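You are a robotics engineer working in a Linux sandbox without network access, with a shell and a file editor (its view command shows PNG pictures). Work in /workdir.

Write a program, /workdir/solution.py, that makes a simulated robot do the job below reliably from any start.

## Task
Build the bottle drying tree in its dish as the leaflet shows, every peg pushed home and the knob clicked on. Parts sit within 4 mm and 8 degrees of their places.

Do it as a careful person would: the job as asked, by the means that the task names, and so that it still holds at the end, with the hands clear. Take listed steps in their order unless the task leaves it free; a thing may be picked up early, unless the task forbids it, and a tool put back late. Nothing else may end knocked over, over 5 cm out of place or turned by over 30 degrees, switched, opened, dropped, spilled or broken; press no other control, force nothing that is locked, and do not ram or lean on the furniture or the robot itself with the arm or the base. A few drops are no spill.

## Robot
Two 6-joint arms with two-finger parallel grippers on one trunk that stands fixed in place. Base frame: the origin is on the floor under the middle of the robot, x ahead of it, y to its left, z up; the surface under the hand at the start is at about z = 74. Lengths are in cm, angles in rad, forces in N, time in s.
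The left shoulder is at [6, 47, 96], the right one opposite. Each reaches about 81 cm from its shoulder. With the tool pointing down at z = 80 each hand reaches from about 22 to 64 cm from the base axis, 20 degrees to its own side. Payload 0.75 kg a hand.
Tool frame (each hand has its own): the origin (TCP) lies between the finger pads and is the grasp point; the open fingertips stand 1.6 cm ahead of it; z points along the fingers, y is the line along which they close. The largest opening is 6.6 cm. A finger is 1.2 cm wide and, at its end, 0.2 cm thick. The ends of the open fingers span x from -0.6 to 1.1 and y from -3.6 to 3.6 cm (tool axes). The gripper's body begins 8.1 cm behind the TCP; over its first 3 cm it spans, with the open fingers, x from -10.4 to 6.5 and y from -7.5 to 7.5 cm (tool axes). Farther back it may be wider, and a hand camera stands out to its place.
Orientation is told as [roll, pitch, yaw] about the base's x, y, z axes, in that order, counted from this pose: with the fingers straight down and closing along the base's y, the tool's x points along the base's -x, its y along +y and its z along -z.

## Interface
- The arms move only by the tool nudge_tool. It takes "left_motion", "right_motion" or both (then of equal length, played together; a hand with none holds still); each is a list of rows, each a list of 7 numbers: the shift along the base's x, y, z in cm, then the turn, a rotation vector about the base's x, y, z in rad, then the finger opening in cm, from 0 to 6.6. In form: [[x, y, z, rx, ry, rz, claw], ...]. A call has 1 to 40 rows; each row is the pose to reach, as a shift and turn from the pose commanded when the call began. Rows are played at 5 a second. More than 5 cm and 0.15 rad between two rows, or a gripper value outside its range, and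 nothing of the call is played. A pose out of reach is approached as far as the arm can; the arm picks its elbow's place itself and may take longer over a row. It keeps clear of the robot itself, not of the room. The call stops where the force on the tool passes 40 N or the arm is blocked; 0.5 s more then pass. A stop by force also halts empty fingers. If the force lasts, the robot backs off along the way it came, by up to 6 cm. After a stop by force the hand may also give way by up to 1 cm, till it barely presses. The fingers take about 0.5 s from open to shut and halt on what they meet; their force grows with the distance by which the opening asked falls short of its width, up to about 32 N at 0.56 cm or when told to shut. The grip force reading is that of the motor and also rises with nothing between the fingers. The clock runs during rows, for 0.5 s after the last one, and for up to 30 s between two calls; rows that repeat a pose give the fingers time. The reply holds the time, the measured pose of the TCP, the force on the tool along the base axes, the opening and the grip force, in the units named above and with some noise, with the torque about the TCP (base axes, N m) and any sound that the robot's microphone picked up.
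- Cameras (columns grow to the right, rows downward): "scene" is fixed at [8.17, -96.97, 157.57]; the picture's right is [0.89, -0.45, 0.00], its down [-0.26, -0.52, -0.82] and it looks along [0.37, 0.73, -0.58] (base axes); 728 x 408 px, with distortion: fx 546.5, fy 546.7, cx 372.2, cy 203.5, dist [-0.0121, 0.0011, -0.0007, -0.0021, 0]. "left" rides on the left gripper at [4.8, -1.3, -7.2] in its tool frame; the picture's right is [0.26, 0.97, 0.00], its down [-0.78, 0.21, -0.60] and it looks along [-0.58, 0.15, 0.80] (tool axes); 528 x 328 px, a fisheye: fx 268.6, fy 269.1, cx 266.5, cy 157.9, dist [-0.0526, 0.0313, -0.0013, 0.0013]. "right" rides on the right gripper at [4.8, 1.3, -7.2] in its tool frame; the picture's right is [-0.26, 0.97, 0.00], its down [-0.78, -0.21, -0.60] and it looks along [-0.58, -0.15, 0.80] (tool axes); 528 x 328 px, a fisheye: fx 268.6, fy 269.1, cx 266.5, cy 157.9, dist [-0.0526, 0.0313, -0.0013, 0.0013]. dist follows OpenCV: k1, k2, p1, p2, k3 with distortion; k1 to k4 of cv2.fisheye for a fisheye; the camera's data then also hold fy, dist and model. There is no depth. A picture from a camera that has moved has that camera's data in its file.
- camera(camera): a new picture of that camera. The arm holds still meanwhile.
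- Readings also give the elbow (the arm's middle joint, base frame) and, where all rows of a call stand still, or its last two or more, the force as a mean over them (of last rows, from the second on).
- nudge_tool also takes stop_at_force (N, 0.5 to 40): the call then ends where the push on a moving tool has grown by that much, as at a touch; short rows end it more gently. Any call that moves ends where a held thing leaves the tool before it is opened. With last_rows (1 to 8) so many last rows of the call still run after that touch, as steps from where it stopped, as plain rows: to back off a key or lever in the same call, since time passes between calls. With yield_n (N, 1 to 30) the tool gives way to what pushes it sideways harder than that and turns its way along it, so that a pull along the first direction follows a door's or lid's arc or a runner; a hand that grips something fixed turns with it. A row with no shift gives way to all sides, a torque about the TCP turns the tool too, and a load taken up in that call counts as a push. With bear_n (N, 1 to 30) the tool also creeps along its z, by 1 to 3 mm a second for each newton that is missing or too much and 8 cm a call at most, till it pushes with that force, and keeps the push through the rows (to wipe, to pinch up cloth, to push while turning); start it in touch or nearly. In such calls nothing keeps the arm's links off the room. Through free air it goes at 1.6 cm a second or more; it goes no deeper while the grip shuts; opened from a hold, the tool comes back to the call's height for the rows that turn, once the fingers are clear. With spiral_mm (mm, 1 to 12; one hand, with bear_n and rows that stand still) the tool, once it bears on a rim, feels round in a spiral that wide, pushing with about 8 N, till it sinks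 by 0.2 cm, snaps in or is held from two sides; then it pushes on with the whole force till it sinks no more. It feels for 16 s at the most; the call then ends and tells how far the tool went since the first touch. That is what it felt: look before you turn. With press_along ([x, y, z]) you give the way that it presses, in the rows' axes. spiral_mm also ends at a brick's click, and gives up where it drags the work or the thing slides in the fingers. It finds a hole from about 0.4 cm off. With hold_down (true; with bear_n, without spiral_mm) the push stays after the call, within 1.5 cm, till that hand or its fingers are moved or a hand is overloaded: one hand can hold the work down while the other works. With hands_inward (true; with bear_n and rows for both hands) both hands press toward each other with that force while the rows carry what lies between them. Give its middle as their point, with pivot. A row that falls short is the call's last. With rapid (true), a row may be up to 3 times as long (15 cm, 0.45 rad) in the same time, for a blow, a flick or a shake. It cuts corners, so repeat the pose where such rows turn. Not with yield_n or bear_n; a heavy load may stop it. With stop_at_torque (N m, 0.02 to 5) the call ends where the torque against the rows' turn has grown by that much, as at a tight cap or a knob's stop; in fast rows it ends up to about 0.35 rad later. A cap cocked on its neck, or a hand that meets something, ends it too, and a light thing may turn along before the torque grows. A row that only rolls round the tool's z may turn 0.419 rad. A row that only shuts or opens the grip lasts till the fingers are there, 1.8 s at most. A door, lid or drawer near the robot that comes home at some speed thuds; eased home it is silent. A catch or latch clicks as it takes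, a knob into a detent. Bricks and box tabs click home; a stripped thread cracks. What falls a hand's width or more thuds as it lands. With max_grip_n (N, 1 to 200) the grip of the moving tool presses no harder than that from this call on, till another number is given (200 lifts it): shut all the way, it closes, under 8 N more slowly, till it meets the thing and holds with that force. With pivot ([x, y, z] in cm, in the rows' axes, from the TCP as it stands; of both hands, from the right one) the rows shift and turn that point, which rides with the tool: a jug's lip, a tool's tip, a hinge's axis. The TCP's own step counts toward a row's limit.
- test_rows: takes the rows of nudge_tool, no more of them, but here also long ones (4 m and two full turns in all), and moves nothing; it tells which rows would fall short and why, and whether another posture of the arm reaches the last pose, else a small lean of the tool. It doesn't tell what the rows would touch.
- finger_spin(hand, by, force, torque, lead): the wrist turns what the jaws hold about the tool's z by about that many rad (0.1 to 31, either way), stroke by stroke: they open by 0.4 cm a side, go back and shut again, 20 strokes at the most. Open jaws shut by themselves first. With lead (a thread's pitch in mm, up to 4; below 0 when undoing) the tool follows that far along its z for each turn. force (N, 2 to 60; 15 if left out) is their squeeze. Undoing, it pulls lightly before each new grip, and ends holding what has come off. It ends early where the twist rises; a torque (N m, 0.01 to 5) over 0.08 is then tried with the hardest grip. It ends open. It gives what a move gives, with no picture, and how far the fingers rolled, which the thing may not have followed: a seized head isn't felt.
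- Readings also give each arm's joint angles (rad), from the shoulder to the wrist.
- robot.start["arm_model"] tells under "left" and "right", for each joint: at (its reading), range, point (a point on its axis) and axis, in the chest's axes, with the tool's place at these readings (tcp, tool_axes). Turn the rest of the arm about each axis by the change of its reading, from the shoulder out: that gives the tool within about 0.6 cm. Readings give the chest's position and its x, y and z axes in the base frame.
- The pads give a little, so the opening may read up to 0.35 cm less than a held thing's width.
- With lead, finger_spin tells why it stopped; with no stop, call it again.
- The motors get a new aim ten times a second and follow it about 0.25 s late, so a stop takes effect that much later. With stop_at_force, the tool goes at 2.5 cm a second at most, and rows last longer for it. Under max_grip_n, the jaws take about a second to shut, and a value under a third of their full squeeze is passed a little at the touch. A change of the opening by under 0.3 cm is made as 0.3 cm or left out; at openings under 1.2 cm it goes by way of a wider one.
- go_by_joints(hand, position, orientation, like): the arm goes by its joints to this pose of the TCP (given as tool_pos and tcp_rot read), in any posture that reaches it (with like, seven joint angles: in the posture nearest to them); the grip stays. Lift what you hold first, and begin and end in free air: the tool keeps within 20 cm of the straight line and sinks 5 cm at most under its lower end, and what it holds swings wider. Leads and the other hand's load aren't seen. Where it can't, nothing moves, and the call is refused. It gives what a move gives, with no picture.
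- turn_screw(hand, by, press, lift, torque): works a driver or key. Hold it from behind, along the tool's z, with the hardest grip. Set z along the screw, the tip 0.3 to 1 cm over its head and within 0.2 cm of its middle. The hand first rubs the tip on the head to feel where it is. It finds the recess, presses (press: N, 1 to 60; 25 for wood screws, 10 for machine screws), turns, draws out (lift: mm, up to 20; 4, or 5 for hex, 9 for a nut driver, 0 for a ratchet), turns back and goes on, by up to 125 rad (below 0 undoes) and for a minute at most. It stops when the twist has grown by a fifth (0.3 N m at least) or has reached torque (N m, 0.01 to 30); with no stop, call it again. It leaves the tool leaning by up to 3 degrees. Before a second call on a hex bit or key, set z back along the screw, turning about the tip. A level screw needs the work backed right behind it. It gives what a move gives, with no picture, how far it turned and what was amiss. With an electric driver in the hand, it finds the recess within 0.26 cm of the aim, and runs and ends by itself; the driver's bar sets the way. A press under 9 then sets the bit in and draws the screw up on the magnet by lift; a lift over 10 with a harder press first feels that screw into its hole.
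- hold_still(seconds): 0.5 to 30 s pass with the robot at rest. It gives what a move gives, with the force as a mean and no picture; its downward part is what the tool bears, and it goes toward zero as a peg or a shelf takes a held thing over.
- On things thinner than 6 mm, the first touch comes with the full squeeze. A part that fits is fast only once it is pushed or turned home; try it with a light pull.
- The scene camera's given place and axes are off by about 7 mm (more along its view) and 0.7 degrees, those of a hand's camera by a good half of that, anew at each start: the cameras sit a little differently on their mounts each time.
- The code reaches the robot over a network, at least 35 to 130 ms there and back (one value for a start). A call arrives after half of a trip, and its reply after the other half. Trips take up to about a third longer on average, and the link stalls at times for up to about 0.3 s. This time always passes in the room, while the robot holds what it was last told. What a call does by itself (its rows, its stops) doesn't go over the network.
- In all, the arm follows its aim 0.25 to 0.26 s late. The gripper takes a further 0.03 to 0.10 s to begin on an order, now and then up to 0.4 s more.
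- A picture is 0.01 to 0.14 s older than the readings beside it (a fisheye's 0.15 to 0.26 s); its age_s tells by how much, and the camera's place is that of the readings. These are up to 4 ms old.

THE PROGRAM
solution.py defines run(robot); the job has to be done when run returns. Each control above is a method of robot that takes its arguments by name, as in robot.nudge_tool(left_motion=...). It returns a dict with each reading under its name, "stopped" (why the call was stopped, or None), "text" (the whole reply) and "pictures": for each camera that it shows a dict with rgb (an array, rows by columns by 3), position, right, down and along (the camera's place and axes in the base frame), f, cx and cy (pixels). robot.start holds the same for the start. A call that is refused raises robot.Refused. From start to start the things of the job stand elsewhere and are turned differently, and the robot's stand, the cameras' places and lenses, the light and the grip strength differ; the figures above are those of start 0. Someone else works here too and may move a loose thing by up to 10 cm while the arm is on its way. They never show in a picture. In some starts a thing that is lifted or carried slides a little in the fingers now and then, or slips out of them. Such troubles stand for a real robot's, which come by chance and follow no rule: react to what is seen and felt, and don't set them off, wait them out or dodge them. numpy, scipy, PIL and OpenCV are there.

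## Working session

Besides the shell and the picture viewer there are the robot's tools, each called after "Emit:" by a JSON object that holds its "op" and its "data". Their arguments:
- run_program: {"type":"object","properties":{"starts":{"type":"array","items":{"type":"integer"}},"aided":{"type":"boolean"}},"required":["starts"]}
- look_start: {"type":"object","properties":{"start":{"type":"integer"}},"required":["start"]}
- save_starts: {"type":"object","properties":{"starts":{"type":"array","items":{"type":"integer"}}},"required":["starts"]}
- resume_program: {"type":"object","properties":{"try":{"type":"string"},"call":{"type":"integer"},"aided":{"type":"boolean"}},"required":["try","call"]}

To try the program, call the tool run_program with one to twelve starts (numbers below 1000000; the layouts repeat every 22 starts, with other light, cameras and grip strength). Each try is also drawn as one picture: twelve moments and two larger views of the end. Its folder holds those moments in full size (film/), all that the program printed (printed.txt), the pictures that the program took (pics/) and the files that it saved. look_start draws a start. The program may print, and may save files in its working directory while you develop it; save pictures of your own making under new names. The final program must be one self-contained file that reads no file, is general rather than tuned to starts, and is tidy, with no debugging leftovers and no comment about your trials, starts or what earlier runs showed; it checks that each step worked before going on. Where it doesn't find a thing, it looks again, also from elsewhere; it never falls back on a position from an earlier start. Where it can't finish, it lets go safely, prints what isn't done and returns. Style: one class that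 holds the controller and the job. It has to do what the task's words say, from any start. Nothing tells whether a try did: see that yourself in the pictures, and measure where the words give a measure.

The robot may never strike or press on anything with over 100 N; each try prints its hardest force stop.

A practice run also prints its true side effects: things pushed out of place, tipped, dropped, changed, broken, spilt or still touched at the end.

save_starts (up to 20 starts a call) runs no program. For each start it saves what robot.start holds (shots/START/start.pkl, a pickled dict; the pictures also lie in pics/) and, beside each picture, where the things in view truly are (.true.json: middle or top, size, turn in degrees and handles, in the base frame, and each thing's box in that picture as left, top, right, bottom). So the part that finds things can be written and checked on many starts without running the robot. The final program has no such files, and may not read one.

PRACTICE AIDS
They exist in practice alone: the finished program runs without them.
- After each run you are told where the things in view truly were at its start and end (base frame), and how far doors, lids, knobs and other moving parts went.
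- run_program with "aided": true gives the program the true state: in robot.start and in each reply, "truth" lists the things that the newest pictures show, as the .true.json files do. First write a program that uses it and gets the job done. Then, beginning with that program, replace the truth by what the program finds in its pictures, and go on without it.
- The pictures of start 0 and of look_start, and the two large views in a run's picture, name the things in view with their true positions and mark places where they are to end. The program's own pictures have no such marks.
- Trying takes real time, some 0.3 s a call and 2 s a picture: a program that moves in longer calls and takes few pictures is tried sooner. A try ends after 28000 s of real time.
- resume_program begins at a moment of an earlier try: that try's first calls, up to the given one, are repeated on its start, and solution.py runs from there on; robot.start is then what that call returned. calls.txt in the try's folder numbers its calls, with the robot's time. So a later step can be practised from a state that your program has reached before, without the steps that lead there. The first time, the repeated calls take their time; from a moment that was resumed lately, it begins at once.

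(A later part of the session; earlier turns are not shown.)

```bash
cd /workdir && wc -l src/* && cat src/00_head.py
```

```text
   333 src/00_head.py
   221 src/10_arms.py
   154 src/15_room.py
   368 src/20_eyes.py
   187 src/25_survey.py
   287 src/30_hands.py
   129 src/35_plans.py
   130 src/40_job.py
   126 src/dev.py
     6 src/zz_run.py
  1941 total
"""Builds the bottle drying tree: three hubs with four pegs each, the cup and the knob.

Lengths are in cm, angles in rad and forces in N. Poses are 4 x 4 matrices in the base frame.
"""
from itertools import product
from types import SimpleNamespace as Record

import cv2
import numpy as np
from scipy.spatial.distance import cdist
from scipy.spatial.transform import Rotation

HANDS = ("left", "right")
UP = np.array([0.0, 0.0, 1.0])
FINGERS_DOWN = np.diag([-1.0, 1.0, -1.0])
QUARTER = np.pi / 2
STILL = np.eye(4)

# The arms.
JOINT_SIGN = {"left": -1.0, "right": 1.0}
UPPER_ARM = np.array([5.955, 0.0, 30.0])
FOREARM = 30.0
HAND_LENGTH = 19.97
JOINT_LOW = np.array([-3.0, -1.75, 0.5, -2.95, 0.16, -2.95])
JOINT_HIGH = np.array([3.0, 1.17, 3.0, 2.95, 2.12, 2.95])
DEAD_BAND = np.array([0.006, 0.012, 0.010, 0.002, 0.005, 0.006])
DITHER = DEAD_BAND * [1, 1, -1, 1, 1, 1]
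TREMBLE = (1.3, 1.3, -1.2, -1.2, 1.0, 1.0, -0.8, -0.8, 0.0)
TRIM_GAIN = np.array([0.5, 0.5, 0.45, 0.3, 0.4, 0.3])
SAG = np.array([0.0, 4.2e-4, 2.8e-4, 1e-3, 0.0, 0.0])
STIFFNESS = np.array([7000, 26000, 22000, 3000, 7500, 2000])
NO_PUSH = np.zeros(3)
OPEN = 6.6
PAD = np.array([0.3, 0.0, 0.8])

# The room that things take up, as balls (x, y, z, radius).
FINGER_BALLS = np.array([(0, 0.1, 1.3, 0.35), (0.75, 0.1, 1.3, 0.35), (-0.2, 0.3, 0.3, 0.45), (0.7, 0.3, 0.3, 0.45),
                         (-0.5, 0.7, -1, 0.7), (0.7, 0.7, -1, 0.7), (-0.8, 1.2, -2.4, 0.9), (0.8, 1.2, -2.4, 0.9),
                         (-0.8, 3, -4.3, 1.4), (0.8, 3, -4.3, 1.4), (-1, 1.4, -4.5, 1.3), (1, 1.4, -4.5, 1.3),
                         (0, 2.4, -6.8, 2.5)])
BODY_BALLS = np.array([(0, -4.5, -10.2, 3), (0, 4.5, -10.2, 3), (0, 0, -11.5, 4), (4.7, -1, -9, 2.3), (4.7, 1, -9, 2.3),
                       (-7.8, 0, -10.2, 3), (-4.5, 0, -12, 3.3), (0, 0, -16, 3.8)])
PLATFORM = np.array([18.2, 83.3])
LEAFLET_SLANT = 0.45

# The kit.
BOARD = 75.0
POST_HALF = 0.8
POST_HEIGHT = 1.62
DISH_SEAT = 2.6
HUB_SEAT = 5.38
CUP_SEAT = 2.22
SOCKET_SLANT = 0.715
SOCKET_MOUTH = np.array([3.21, 0.0, 3.42])
PEG_LENGTH = 8.2
PEG_COLLAR = 2.3
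SOCKET_DEPTH = 1.9
HOLE_HALF = 0.85
STACK = ("dish", "hub", "hub", "hub", "cup", "knob")

# How each kind is handled: the height at which it is gripped, with which leans of the hand and which opening, the
# width that the grip then reads, and how far the hand backs off; the way that the part goes onto its seat, and
# the pushes for that.
LEANS = (0.0, 0.17, 0.35, 0.5, 0.65, 0.8, 1.0)
KIT = {
    "dish": Record(count=1),
    "peg": Record(count=12, height=4.1, leans=LEANS[:4], opening=3.2, width=1.05, retreat=7.0,
                  way=2.0, pushes=range(3, 25, 3)),
    "hub": Record(count=3, height=6.65, leans=LEANS, opening=2.9, width=1.49, retreat=4.5,
                  way=1.6, pushes=(0, 2, 4)),
    "cup": Record(count=1, height=4.1, leans=LEANS, opening=2.6, width=0.85, retreat=4.5,
                  way=1.6, pushes=(0, 2, 4)),
    "knob": Record(count=1, height=2.3, leans=LEANS, opening=4.4, width=2.87, retreat=5.0,
                   way=2.6, pushes=range(3, 31, 3)),
    "holder": Record(count=12),
}
ENTERED = 0.24
FIRM = 0.7
HOME = 0.3
KEY_PLAY = 0.05
PAIR_HEADINGS = np.radians(np.arange(60, 121, 10))
PEG_SPINS = np.linspace(-1.2, 1.2, 7)
PLAY = {"hub": [0.006, 0.006, 0.035, 0.05, 0.05, 0.02], "cup": [0.006, 0.006, 0.001, 0.05, 0.05, 0.02],
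        "peg": [0.015, 0.015, 0.001, 0.04, 0.04, 0.1], "knob": [0.015, 0.015, 0.001, 0.04, 0.04, 0.1]}
# The tries at a seat: how far aside each one aims, and the push under which the part has to enter.
FEELERS = (((0, 0), 6), ((0, 0), 6), ((0, 0), 9), ((0.22, 0), 9), ((-0.22, 0), 9), ((0, 0.22), 9), ((0, -0.22), 9),
           ((0, 0), 15))


def unit(v):
    v = np.asarray(v, float)
    return v / np.linalg.norm(v)


def sideways(vector, direction):
    return np.linalg.norm(np.cross(vector, direction))


def turn(vector):
    return cv2.Rodrigues(np.asarray(vector, float))[0]


def turn_of(matrix):
    return Rotation.from_matrix(matrix).as_rotvec()


def about_y(angle):
    c, s = np.cos(angle), np.sin(angle)
    return np.array([[c, 0.0, s], [0.0, 1.0, 0.0], [-s, 0.0, c]])


def about_z(angle):
    c, s = np.cos(angle), np.sin(angle)
    return np.array([[c, -s, 0.0], [s, c, 0.0], [0.0, 0.0, 1.0]])


def pose(rotation=np.eye(3), place=(0.0, 0.0, 0.0)):
    frame = np.eye(4)
    frame[:3, :3], frame[:3, 3] = rotation, place
    return frame


def inverse(frame):
    return pose(frame[:3, :3].T, -frame[:3, :3].T @ frame[:3, 3])


def carry(frame, points):
    return np.asarray(points, float) @ frame[:3, :3].T + frame[:3, 3]


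def shifted(frame, shift):
    return pose(frame[:3, :3], frame[:3, 3] + shift)


def nudged(frame, twist):
    """The frame turned about its own origin by twist[:3] and shifted by twist[3:]."""
    return pose(turn(twist[:3]) @ frame[:3, :3], frame[:3, 3] + twist[3:])


def twist_between(start, end):
    return np.r_[turn_of(end[:3, :3] @ start[:3, :3].T), end[:3, 3] - start[:3, 3]]


def heading(frame):
    return np.arctan2(frame[1, 0], frame[0, 0])


def wrapped(angle, period=2 * np.pi):
    return (angle + period / 2) % period - period / 2


def hand_turn(yaw, lean=0.0):
    """Fingers down, then leant to point outwards along the heading yaw."""
    return about_z(yaw) @ about_y(-lean) @ FINGERS_DOWN


def raised(frame, height):
    """The frame shifted along its own z."""
    return shifted(frame, frame[:3, 2] * height)


def spun(frame, angle):
    """The frame turned about its own z."""
    return frame @ pose(about_z(angle))


def swing_about(frame, angle):
    """The motion that turns things about the plumb line through a frame's origin."""
    return pose(about_z(angle), frame[:3, 3] - about_z(angle) @ frame[:3, 3])


def hold_on(kind, lean):
    """The tool's pose in the frame of a part that it grips; a hub is gripped by the flats of its post."""
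    rotation = hand_turn(QUARTER / 2 if kind == "hub" else 0.0, lean)
    return pose(rotation, UP * KIT[kind].height - rotation @ PAD)


def lever(arm):
    """The matrix that gives the twist at the end of a lever arm from that at its root."""
    return np.block([[np.eye(3), np.zeros((3, 3))], [np.cross(np.eye(3), arm).T, np.eye(3)]])


def both(rotation):
    """The matrix that turns both halves of a twist."""
    return np.kron(np.eye(2), rotation)


def fan(doubt, step):
    """Angles to either side that cover a doubt."""
    angles = np.arange(0, min(3 * doubt, 0.8) + 1e-6, step)
    return np.r_[-angles[:0:-1], angles]


def placed(frame, balls):
    return np.c_[carry(frame, balls[:, :3]), balls[:, 3]]


def gap_between(balls, others):
    return (cdist(balls[:, :3], others[:, :3]) - balls[:, 3:] - others[:, 3]).min(initial=np.inf)


def ring(count, radius, height, size):
    return [(radius * np.cos(a), radius * np.sin(a), height, size) for a in np.arange(count) * 2 * np.pi / count]


def lathe(profile, rings, outlines, frame=np.eye(4), dome=None):
    """A solid of revolution; rings and outlines number the corners and sides that show as edges.

    A dome on its top is given by its radius, its rise, its middle's height and the latitude at which it begins.
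    """
    if dome:
        radius, rise, height, first = dome
        profile = profile + [(radius * np.cos(a), height + rise * np.sin(a)) for a in np.linspace(first, QUARTER, 20)]
    profile = np.array(profile, float)
    low = profile[:, 1].min() - 0.1
    polygon = np.vstack([profile, profile[::-1] * [-1, 1]])
    cells = np.round((polygon + [0.2, -low]) * 50).astype(np.int32)
    section = np.zeros((cells[:, 1].max() + 5, cells[:, 0].max() + 5), np.uint8)
    cv2.fillPoly(section, [cells], 1)
    section = cv2.erode(section, np.ones((3, 3), np.uint8))[:, 10:] > 0
    return Record(round=True, profile=profile, rings=rings, outlines=outlines, frame=frame, dome=dome,
                  low=low, section=section)


def square_post(height, yaw):
    return Record(round=False, frame=pose(about_z(yaw), UP * height))


def contains(solid, points):
    x, y, z = np.moveaxis(carry(inverse(solid.frame), points), -1, 0)
    if solid.round:
        rows, columns = solid.section.shape
        return solid.section[np.clip(((z - solid.low) * 50 + 0.5).astype(int), 0, rows - 1),
                             np.minimum((np.hypot(x, y) * 50 + 0.5).astype(int), columns - 1)]
    side = np.maximum(abs(x), abs(y))
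    return ((side < POST_HALF - 0.02) & (z > -0.1) & (z < POST_HEIGHT - 0.02)
            & (side + z < POST_HALF + POST_HEIGHT - 0.18))


def edges(solid, eye, step):
    """Points on the creases of a solid and on its outline from the eye, with their tangents."""
    eye = carry(inverse(solid.frame), eye)
    points, tangents = [], []

    def line(a, b, tangent):
        count = max(1, int(np.linalg.norm(b - a) / step))
        points.append(a + (np.arange(count)[:, None] + 0.5) / count * (b - a))
        tangents.append(np.tile(tangent, (count, 1)))

    if solid.round:
        for r, z in solid.profile[list(solid.rings)]:
            a = np.linspace(0, 2 * np.pi, int(np.clip(2 * np.pi * r / step, 10, 140)), endpoint=False)
            points.append(np.c_[r * np.cos(a), r * np.sin(a), np.full(len(a), z)])
            tangents.append(np.c_[-np.sin(a), np.cos(a), np.zeros(len(a))])
        for k in solid.outlines:
            (r0, z0), (r1, z1) = solid.profile[k:k + 2]
            out, up = unit([z1 - z0, r0 - r1])
            cosine = (out * r0 + up * (z0 - eye[2])) / (out * np.hypot(*eye[:2]) + 1e-9)
            if abs(cosine) < 0.97:
                for side in (-1, 1):
                    spin = about_z(np.arctan2(eye[1], eye[0]) + side * np.arccos(cosine))
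                    line(spin @ [r0, 0, z0], spin @ [r1, 0, z1], spin @ [-up, 0, out])
        if solid.dome:
            radius, rise, height, first = solid.dome
            scale = np.array([radius, radius, rise])
            sight = (eye - height * UP) / scale
            a = np.linspace(0, 2 * np.pi, int(2 * np.pi * radius / step), endpoint=False)
            spokes = np.c_[np.cos(a), np.sin(a)] @ np.linalg.svd(sight[None])[2][1:]
            rim = sight / (sight @ sight) + spokes * np.sqrt(max(1 - 1 / (sight @ sight), 0))
            points.append((rim * scale + height * UP)[rim[:, 2] > np.sin(first)])
            tangents.append(np.cross(unit(sight), spokes)[rim[:, 2] > np.sin(first)] * scale / radius)
    else:
        h, top, neck = POST_HALF, POST_HALF - 0.15, POST_HEIGHT - 0.15
        for k in range(4):
            spin = about_z(k * QUARTER)
            for a, b in (([h, -h, 0], [h, h, 0]), ([h, h, 0], [h, h, neck]),
                         ([h, -h, neck], [h, h, neck]),
                         ([top, -top, POST_HEIGHT], [top, top, POST_HEIGHT])):
                line(spin @ a, spin @ b, unit(spin @ b - spin @ a))
    if not points:
        return np.zeros((0, 3)), np.zeros((0, 3))
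    return carry(solid.frame, np.vstack(points)), np.vstack(tangents) @ solid.frame[:3, :3].T


def hole_edges(_):
    """Points round the square hole in a cup's underside, with their tangents."""
    side = np.c_[np.full(12, HOLE_HALF), np.linspace(-0.7, 0.7, 12), np.zeros(12)]
    spins = [about_z(k * QUARTER) for k in range(4)]
    return np.vstack([side @ spin.T for spin in spins]), np.repeat([spin[:, 1] for spin in spins], 12, axis=0)


def socket_frame(k):
    """The mouth of a hub's socket in the hub's frame, z pointing out of it."""
    return pose(about_z(k * QUARTER)) @ pose(about_y(SOCKET_SLANT), SOCKET_MOUTH)


SHAPES = {
    "dish": [lathe([(0, 0), (8.6, 0), (9.48, 2.31), (8.96, 2.31), (8.05, 0.79), (3.0, 0.79), (2.03, DISH_SEAT),
                    (0, DISH_SEAT)], (2, 3, 4, 5, 6), (1, 5)), square_post(DISH_SEAT, 0.0)],
    "hub": [lathe([(0, 0), (1.7, 0), (1.7, HUB_SEAT - 0.03), (0, HUB_SEAT - 0.03)], (1, 2), (1,)),
            square_post(HUB_SEAT, QUARTER / 2)]
           + [lathe([(0, -3), (0.92, -3), (0.92, 0), (0.61, 0), (0.61, -2), (0, -2)], (2, 3), (1,),
                    socket_frame(k)) for k in range(4)],
    "peg": [lathe([(0, 0), (0.56, 0), (0.56, PEG_COLLAR), (0.875, PEG_COLLAR), (0.875, 2.6), (0.6, 2.6)],
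                  (1, 3, 4), (1, 5), dome=(0.6, 0.6, PEG_LENGTH - 0.6, 0))],
    "holder": [lathe([(0.7, 0), (1.07, 0), (1.07, 1.55), (0.7, 1.55), (0.7, 0)], (1, 2), (1,))],
    "cup": [lathe([(0, 0), (1.7, 0), (1.7, 1.9), (2.7, 2.0), (2.98, 3.78), (2.72, 3.78), (2.48, 2.22), (0.49, 2.22),
                   (0.49, 4.7), (0.4, 4.8), (0, 4.8)], (1, 4, 5, 6, 7, 9), (1, 3, 7))],
    "knob": [lathe([(0, 0), (0.99, 0), (0.99, 1.37)], (1,), (1,), dome=(1.5, 1.255, 2.31, -0.85))],
}

BALLS = {
    "dish": np.array(ring(32, 8.6, 1.4, 1.1) + [(0, 0, 1.2, 2.4), (0, 0, 3.3, 1.1)]),
    "hub": np.array(ring(4, 2.8, 2.95, 1.15) + [(0, 0, 1.5, 1.8), (0, 0, 3.8, 1.8), (0, 0, 6.1, 1.1)]),
    "peg": np.array([(0, 0, z, 0.65) for z in np.linspace(0.6, 7.6, 9)] + [(0, 0, 2.45, 0.85)]),
    "holder": np.array([(0, 0, 0.8, 1.25)]),
    "cup": np.array(ring(10, 2.2, 3.0, 0.9) + [(0, 0, 1.4, 1.8), (0, 0, 4.2, 0.65)]),
    "knob": np.array([(0, 0, 0.9, 1.1), (0, 0, 2.2, 1.5)]),
}

# Seeing.
WOBBLE = 0.002
GAMMA = 2.2
GAZE = unit([-0.25, 0.0, 1.0])
SIGHT_STEPS = np.r_[0.08, 0.16, 0.26, np.arange(0.4, 4, 0.14), np.arange(4, 19, 0.3)]
BOUNDS = {"dish": (1.5, 9.5), "hub": (3.5, 4.2), "peg": (4.1, 4.3), "holder": (0.8, 1.4), "cup": (2.6, 3.4),
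          "knob": (1.9, 2.2)}
FOOTPRINT = {"dish": 9.4, "hub": 3.2, "peg": 1.1, "holder": 1.1, "cup": 2.6, "knob": 1.4}
CIRCUIT = ((0.0, 0.2, 21), (0.8, 0.4, 16), (-0.6, 0.5, 14), (0.2, 0.0, 12))
DISH_GUESSES = ((46, 0), (38, 8), (38, -8), (54, 8), (54, -8))
BOARD_SPOTS = ((45, -30), (45, 30), (30, -14), (30, 14), (54, -16), (54, 16), (28, 0), (32, -34), (32, 34),
               (56, -36), (56, 36), (42, -14), (42, 14), (60, 0), (22, -20), (22, 20), (44, -44), (44, 44))
SHOW_PLACES = np.array(list(product((30, 37), (-8, 0, 8), (104, 110))), float)
```

```bash
cd /workdir && cat src/30_hands.py src/40_job.py
```

```text
    # ---------------------------------------------------------------- handling
    # A task is a record of an arm, a part and the hold on it, and of the part's parent and its seat on that.

    def lose(self, arm):
        """Notes that the held part is gone; unless it sits on the tree, it is somewhere under the hand."""
        part, arm.load = arm.load.part, None
        part.state = "built" if part in self.built else "missing"
        if part.state == "missing":
            part.frame, part.sought = pose(place=[*self.tool(arm)[:2, 3], BOARD]), False

    def withdraw(self):
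        """Brings the hands back into free air, the way they came."""
        arms = [arm for arm in self.arms.values() if arm.way_out is not None]
        for arm in arms:
            if not arm.load and arm.opening == 0:
                self.grip([arm], KIT["peg"].opening)
        goals = [(arm, arm.way_out) for arm in arms]
        for arm in arms:
            arm.way_out = None
        if goals:
            self.slide(goals)

    def take(self, tasks):
        """Grips each task's part, going by what the hand's camera sees on the way."""
        kit, arms = KIT[tasks[0].part.kind], [task.arm for task in tasks]

        def grasps(back):
            return [(task.arm, raised(task.part.frame @ task.hold, -back)) for task in tasks]

        for k, task in enumerate(tasks):
            task.arm.opening = kit.opening
            self.travel(*grasps(kit.retreat)[k])
            task.arm.way_out = self.tool(task.arm)
            self.expect([task.arm], [task.part])
        if any(sideways(goal[:3, 3] - self.tool(arm)[:3, 3], goal[:3, 2]) > 0.6 for arm, goal in grasps(kit.retreat)):
            self.slide(grasps(kit.retreat))
        for arm, goal in grasps(kit.retreat):
            arm.way_out = goal
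        self.slide(grasps(3.3))
        self.inch(grasps(2.6))
        for task in tasks:
            self.expect([task.arm], [task.part])
        self.inch(grasps(1.9))
        self.inch(grasps(1.2))
        self.shake([(arm, goal, NO_PUSH) for arm, goal in grasps(0)])
        self.grip(arms, 0)
        for task in tasks:
            if abs(self.width(task.arm) - kit.width) < 0.35:
                self.note_load(task)
            else:
                self.grip([task.arm], kit.opening)
        if not all(arm.load for arm in arms):
            raise Trouble(f"the fingers did not get the {tasks[0].part.kind}")

    def note_load(self, task):
        """Notes where a gripped part lies in the hand; the pads have centred it between them."""
        arm, part, meant = task.arm, task.part, inverse(task.hold)
        miss = twist_between(meant, inverse(self.tool(arm)) @ part.frame)
        frame = inverse(self.true_mount(arm)) @ nudged(meant, miss * [0, 1, 0, 1, 0, 1])
        if part.state == "loose":
            arm.way_out = shifted(self.tool(arm), 3 * UP)
        if part.rack:
            holder = self.those("holder", "missing")[0]
            self.attach(holder, part, np.eye(4), np.zeros(6))
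            holder.state = "loose"
        arm.load = Record(part=part, frame=frame, taken=frame)
        part.state, part.rack = "held", False

    def let_go(self, arms, state):
        for arm in arms:
            arm.way_out = raised(self.tool(arm), -KIT[arm.load.part.kind].retreat)
            opening, arm.load.part.state, arm.load = KIT[arm.load.part.kind].opening, state, None
        self.grip(arms, opening)
        self.withdraw()

    def put_down(self, arm, frame):
        """Stands the held part on the board, or a peg in the holder there."""
        part = arm.load.part

        def goal(height):
            return raised(frame, height) @ inverse(self.in_hand(arm))

        self.travel(arm, goal(5))
        self.watch(arm)
        if not self.vacant(part.kind, frame[:3, 3], 0):
            raise Trouble("the place is taken")
        arm.way_out = goal(5)
        self.slide([(arm, goal(3.6))])
        for height in (3.0, 2.5, 2.0):
            self.inch([(arm, goal(height))])
        for height in (1.2, 0.5, -0.1):
            self.shake([(arm, goal(height), NO_PUSH)])
        if self.place_of(part)[2, 3] > BOARD + 0.7:
            raise Trouble(f"the {part.kind} does not go down")
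        for holder in self.those("holder", "loose"):
            if np.linalg.norm(holder.frame[:3, 3] - frame[:3, 3]) < 1:
                holder.state, part.rack = "missing", True
        part.frame, part.keyed = frame, part.kind == "hub"
        self.forget(part, 0.3, 0.05)
        self.let_go([arm], "loose")

    def off_seat(self, task):
        """Where a task's part is, in the axes of its seat."""
        return (inverse(task.parent.frame @ task.seat) @ self.place_of(task.part))[:3, 3]

    def over_seat(self, task, height):
        """The tool's pose that has the held part at a height over its seat, as far aside as the task is feeling."""
        return task.parent.frame @ task.seat @ pose(place=[*task.aside, height]) @ inverse(self.in_hand(task.arm))

    def sight(self, task):
        self.expect(task.eyes, [task.parent] if task.part.kind == "peg" else self.built[::-1] + [self.dish])

    def post_lookout(self, task):
        """Has the other hand watch a task's seat from the side, if it can get there."""
        arm, kit, seated = task.arm, KIT[task.part.kind], self.over_seat(task, 0)
        busy = [self.arm_balls(arm, self.joints_for(arm, tool), kit.opening, True) + [0, 0, 0, 1.5]
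                for tool in (seated, raised(seated, -kit.retreat), self.over_seat(task, kit.way + 4))]
        if self.inspect(self.other(arm), carry(task.parent.frame @ task.seat, 2 * UP), 0.0, 0.7, 12, busy):
            task.eyes = [arm, self.other(arm)]

    def line_up(self, tasks):
        """Brings parts down to their seats in small steps, looking at both on the way."""
        way = KIT[tasks[0].part.kind].way

        def goals(gap):
            return [(task.arm, self.over_seat(task, way + gap)) for task in tasks]

        arriving = [task for task in tasks if task.arm.way_out is None]
        for task in arriving:
            self.travel(task.arm, self.over_seat(task, way + 4))
            task.arm.way_out = self.over_seat(task, way + 4)
            if task.part.kind != "peg":
                self.watch(task.arm)
                self.post_lookout(task)
            self.sight(task)
        if arriving:
            self.slide(goals(2.3))
            self.inch(goals(1.7))
        for _ in range(3):
            before = goals(1.2)
            self.inch(before)
            for task in tasks:
                self.sight(task)
            if all(np.linalg.norm(old[:3, 3] - new[:3, 3]) < 0.4 for (_, old), (_, new) in zip(before, goals(1.2))):
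                break
            self.slide(goals(1.8))
        self.inch(goals(0.75))
        self.inch(goals(0.35))
        self.shake([(arm, goal, NO_PUSH) for arm, goal in goals(-0.2)])

    def depth(self, task):
        """How far a task's part has gone onto its seat; not at all if it is beside it."""
        x, y, height = self.off_seat(task)
        return (KIT[task.part.kind].way - height) * (np.hypot(x, y) < 0.8)

    def press(self, tasks, trial):
        """Pushes parts ever harder till they go no further. False if one has not entered under the trial push."""
        kit, self.heard = KIT[tasks[0].part.kind], ""
        pushes, stalls = list(kit.pushes), 0
        while pushes:
            before = np.array([self.depth(task) for task in tasks])
            self.shake([(task.arm, self.over_seat(task, max(kit.way - depth - 0.45, -0.7)),
                         -pushes[0] * (task.parent.frame @ task.seat)[:3, 2]) for task, depth in zip(tasks, before)])
            depths = np.array([self.depth(task) for task in tasks])
            if depths.min() < ENTERED and (pushes[0] >= min(trial, pushes[-1]) or not depths.all()):
                return False
            gain = (np.minimum(depths, kit.way) - before).max()
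            stalls = (stalls + 1) * (gain < 0.1)
            if "click" in self.heard or stalls >= 3 and depths.min() > kit.way - HOME and tasks[0].part.kind == "peg":
                break
            if gain < 0.25:
                pushes.pop(0)
        return True

    def ease(self, tasks):
        """Ends the push on parts and looks where they are now."""
        self.relax([task.arm for task in tasks])
        self.loosen(self.dish, 0.1, 0.02)
        for task in tasks:
            for arm in task.eyes:
                self.watch(arm)

    def assemble(self, tasks):
        """Puts parts on their seats at the same time; one that sits there already is gripped and pushed again."""
        outside = [task for task in tasks if task.part.state == "held"]
        sitting = [task for task in tasks if task not in outside]
        for task in tasks:
            task.part.parent, task.part.seat = task.parent, task.seat
        self.loosen(self.dish, 0.1, 0.02)
        try:
            for aside, trial in FEELERS:
                for task in outside:
                    task.aside = aside
                if outside:
                    self.line_up(outside)
                if sitting:
                    self.take(sitting)
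                sitting, pressed = [], self.press(tasks, trial)
                outside = [task for task in tasks if self.depth(task) < ENTERED]
                if pressed:
                    self.ease(tasks)
                    outside = [task for task in tasks if self.depth(task) < FIRM]
                else:
                    self.relax([task.arm for task in tasks])
                if not outside:
                    break
                self.slide([(task.arm, shifted(self.tool(task.arm), 1.7 * (task.parent.frame @ task.seat)[:3, 2]))
                            for task in outside], 0.5)
                self.loosen(self.dish, 0.1, 0.02)
            else:
                raise Trouble(f"a {tasks[0].part.kind} does not go onto its seat")
        except Trouble:
            entered = [task for task in tasks if task.arm.load and self.depth(task) > ENTERED]
            if entered:
                self.ease(entered)
            raise
        finally:
            self.leave([task for task in tasks if task.arm.load and self.depth(task) > FIRM])

    def leave(self, tasks):
        """Lets go of parts on their seats and checks how they sit."""
        if not tasks:
            return
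        for task in tasks:
            task.part.proud = max(self.off_seat(task)[2], 0)
            task.part.pressings += 1
            self.built += [task.part] * (task.part not in self.built)
        self.loosen(self.dish, 0.2, 0.03)
        self.let_go([task.arm for task in tasks], "built")
        self.check_seats([arm for task in tasks for arm in task.eyes], [task.part for task in tasks])

    def check_seats(self, arms, parts):
        """Measures by how much built parts stand proud of their seats; one that doesn't show there is missing."""
        for swing in (None, 0.0, 0.7, -0.7):
            for part in parts:
                self.attach(part, part.parent, raised(part.seat, part.proud),
                            np.add(PLAY[part.kind], [0.02, 0.02, 0, 0, 0, 0.4]))
            target = carry(parts[0].frame, 3 * UP)
            views = ([self.watch(arm) for arm in arms] if swing is None
                     else [self.inspect(self.nearest_arm(target), target, swing, 0.6, 10)])
            for part in [part for part in parts if any(view and part in view.found for view in views)]:
                proud = (inverse(part.parent.frame @ part.seat) @ part.frame)[2, 3]
                part.proud = proud * (proud > HOME)
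                parts.remove(part)
            if not parts:
                return
            self.loosen(self.dish, 0.5, 0.1)
        for part in parts:
            self.built.remove(part)
            part.state, part.sought = "missing", False
        raise Trouble(f"a {parts[0].kind} did not stay on its seat")

    def move_tree(self, task, motions):
        """Takes the tree through motions along the board, gripping the top post and lifting its hub a hair."""
        arm, hub = task.arm, task.part
        self.take([task])
        start, before = shifted(self.tool(arm), 0.15 * UP), self.place_of(hub)
        try:
            self.through({arm.name: self.leading(arm, [motion @ start for motion in motions])})
            self.shake([(arm, motions[-1] @ start, NO_PUSH)])
        finally:
            after = self.place_of(hub)
            angle = heading(after @ inverse(before))
            self.turned += angle
            self.dish.frame = shifted(spun(self.dish.frame, angle), (after - before)[:3, 3] * [1, 1, 0])
            self.loosen(self.dish, 0.5, 0.1)
            if arm.load:
                self.let_go([arm], "built")
        self.expect([arm], [hub])

    def turn_tree(self, hub, angle):
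        """Turns the tree as far towards an angle as one stroke goes; dying swings centre each hub in its play."""
        tiers, step = len(self.those("hub", "built")), KEY_PLAY * np.sign(angle)
        steps = round(angle / step)
        motions = [swing_about(self.dish.frame, k * step) for k in range(steps + tiers + 1)]
        task, count = self.plan_stroke(hub, motions, 3)
        stops = [0] + ([count - 1] if count < len(motions) else [steps + (tiers - k) * (-1) ** k for k in range(tiers + 1)])
        path = np.concatenate([np.r_[np.linspace(a, b, abs(b - a) + 1), b] for a, b in zip(stops, stops[1:])])
        self.move_tree(task, [swing_about(self.dish.frame, k * step) for k in path])

    def draw_near(self, hub):
        """Slides the dish a little towards the robot if the arms would have to stretch too far."""
        shift, self.drawn = self.plan_shift(), True
        if shift.any():
            motions = [pose(place=shift * share) for share in np.linspace(0, 1, 12)]
            self.move_tree(self.plan_stroke(hub, motions, len(motions))[0], motions)

    # ---------------------------------------------------------------- the job

    def set_aside(self, arm):
        """Frees a hand."""
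        frame = self.plan_stand(self.holds(arm, [arm.load.part])[0], lambda frame: True)
        if frame is None:
            raise Trouble(f"there is no place for the {arm.load.part.kind}")
        self.put_down(arm, frame)

    def relay(self, part, parent):
        """Moves a part that cannot be brought to the tree in one hold to a place from which it can."""
        def suits(frame):
            before, part.frame = part.frame, frame
            task, part.frame = self.plan_part(part, parent), before
            return task is not None

        holds = [task for arm in self.arms.values() for task in self.holds(arm, [part])]
        for task in sorted(holds, key=lambda task: task.cost)[:4]:
            frame = self.plan_stand(task, suits)
            if frame is not None:
                self.take([task])
                self.withdraw()
                self.put_down(task.arm, frame)
                return True
        return False

    def need(self, kind):
        """Raises the trouble that there is no part of a kind to go on with, and has missing ones sought again."""
        missing = self.those(kind, "missing", "glimpsed")
        for part in missing:
            part.sought = False
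        raise Trouble(f"a {kind} is not to be found" if missing else f"no {kind} can be brought to its seat")

    def add_part(self, parts, kind, parent):
        """One move towards having one of these parts on the top of the tree; the most awkward hub goes first."""
        parts = [part for part in parts if part.state == "held"] or parts
        tasks = [task for task in (self.plan_part(part, parent) for part in parts) if task]
        if not tasks:
            laden = [arm for arm in self.arms.values() if arm.load]
            if laden:
                self.set_aside(laden[0])
            elif not any(self.relay(part, parent) for part in parts if part.state == "loose"):
                self.need(kind)
            return
        task = max(tasks, key=lambda task: task.cost)
        if task.part.state == "loose":
            self.take([task])
        elif kind == "cup" and not task.part.keyed:
            self.key_cup(task.arm)
        else:
            self.assemble([task])

    def add_pegs(self, hub):
        """One move towards the next two pegs. They go in together, so that their pushes do not tip the tree."""
        tasks, spin = self.plan_pair(hub)
        laden = [arm for arm in self.arms.values() if arm.load]
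        if tasks is None and not laden:
            self.need("peg")
        elif tasks is None or spin and len(laden) == 2:
            self.set_aside(laden[0])
        elif spin:
            self.turn_tree(hub, spin)
        elif any(task.part.state == "loose" for task in tasks):
            self.take([task for task in tasks if task.part.state == "loose"])
        else:
            self.assemble(tasks)

    @staticmethod
    def finished(part):
        """Whether a built part is home, or more pressing would not help."""
        return not part.proud or part.pressings >= 3

    def undone(self, done):
        """What the leaflet still asks for."""
        home = [part.kind for part in self.built if done(part)]
        return {kind: KIT[kind].count - home.count(kind) for kind in ("hub", "peg", "cup", "knob")
                if home.count(kind) < KIT[kind].count}

    def step(self):
        """Does the next thing that the state of the job calls for."""
        self.withdraw()
        for arm in self.arms.values():
            if not arm.calibrated:
                self.calibrate(arm)
        if self.dish.state != "loose" or not all(part.sought for part in self.unfound()):
            self.search()
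        stack = [self.dish] + [part for part in self.built if part.kind != "peg"]
        top = stack[-1]
        pegs = [part for part in self.built if part.kind == "peg" and part.parent is top and self.finished(part)]
        if self.dish.state != "loose":
            self.need("dish")
        elif not self.dish.keyed:
            self.key_dish()
        elif not self.finished(top):
            self.add_part([top], top.kind, top.parent)
        elif top.kind == "hub" and not self.drawn:
            self.draw_near(top)
        elif top.kind == "hub" and len(pegs) < 4:
            self.add_pegs(top)
        elif STACK[len(stack)] == "cup" and abs(self.turned) > 0.35:
            self.turn_tree(top, -self.turned)
        else:
            self.add_part(self.those(STACK[len(stack)], "loose", "held"), STACK[len(stack)], top)

    def attempt(self, action, *arguments):
        try:
            action(*arguments)
        except (Trouble, self.robot.Refused) as trouble:
            print("Setback:", trouble)

    def clear_hands(self):
        self.attempt(self.withdraw)
        for arm in self.arms.values():
            for _ in range(3):
                if arm.load:
                    self.attempt(self.set_aside, arm)
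                    self.attempt(self.withdraw)
            self.attempt(self.travel, arm, self.parking(arm))

    def build(self):
        """Works until the tree is finished, or until many moves in a row have brought it no further."""
        least, idle = np.inf, 0
        while self.undone(self.finished) and idle < 16:
            self.attempt(self.step)
            left = sum(self.undone(self.finished).values())
            least, idle = min(least, left), (idle + 1) * (left >= least)
        self.clear_hands()
        left = ", ".join(f"{count} x {kind}" for kind, count in self.undone(lambda part: not part.proud).items())
        print(f"Not in place: {left}." if left else "The drying tree is built.")
```

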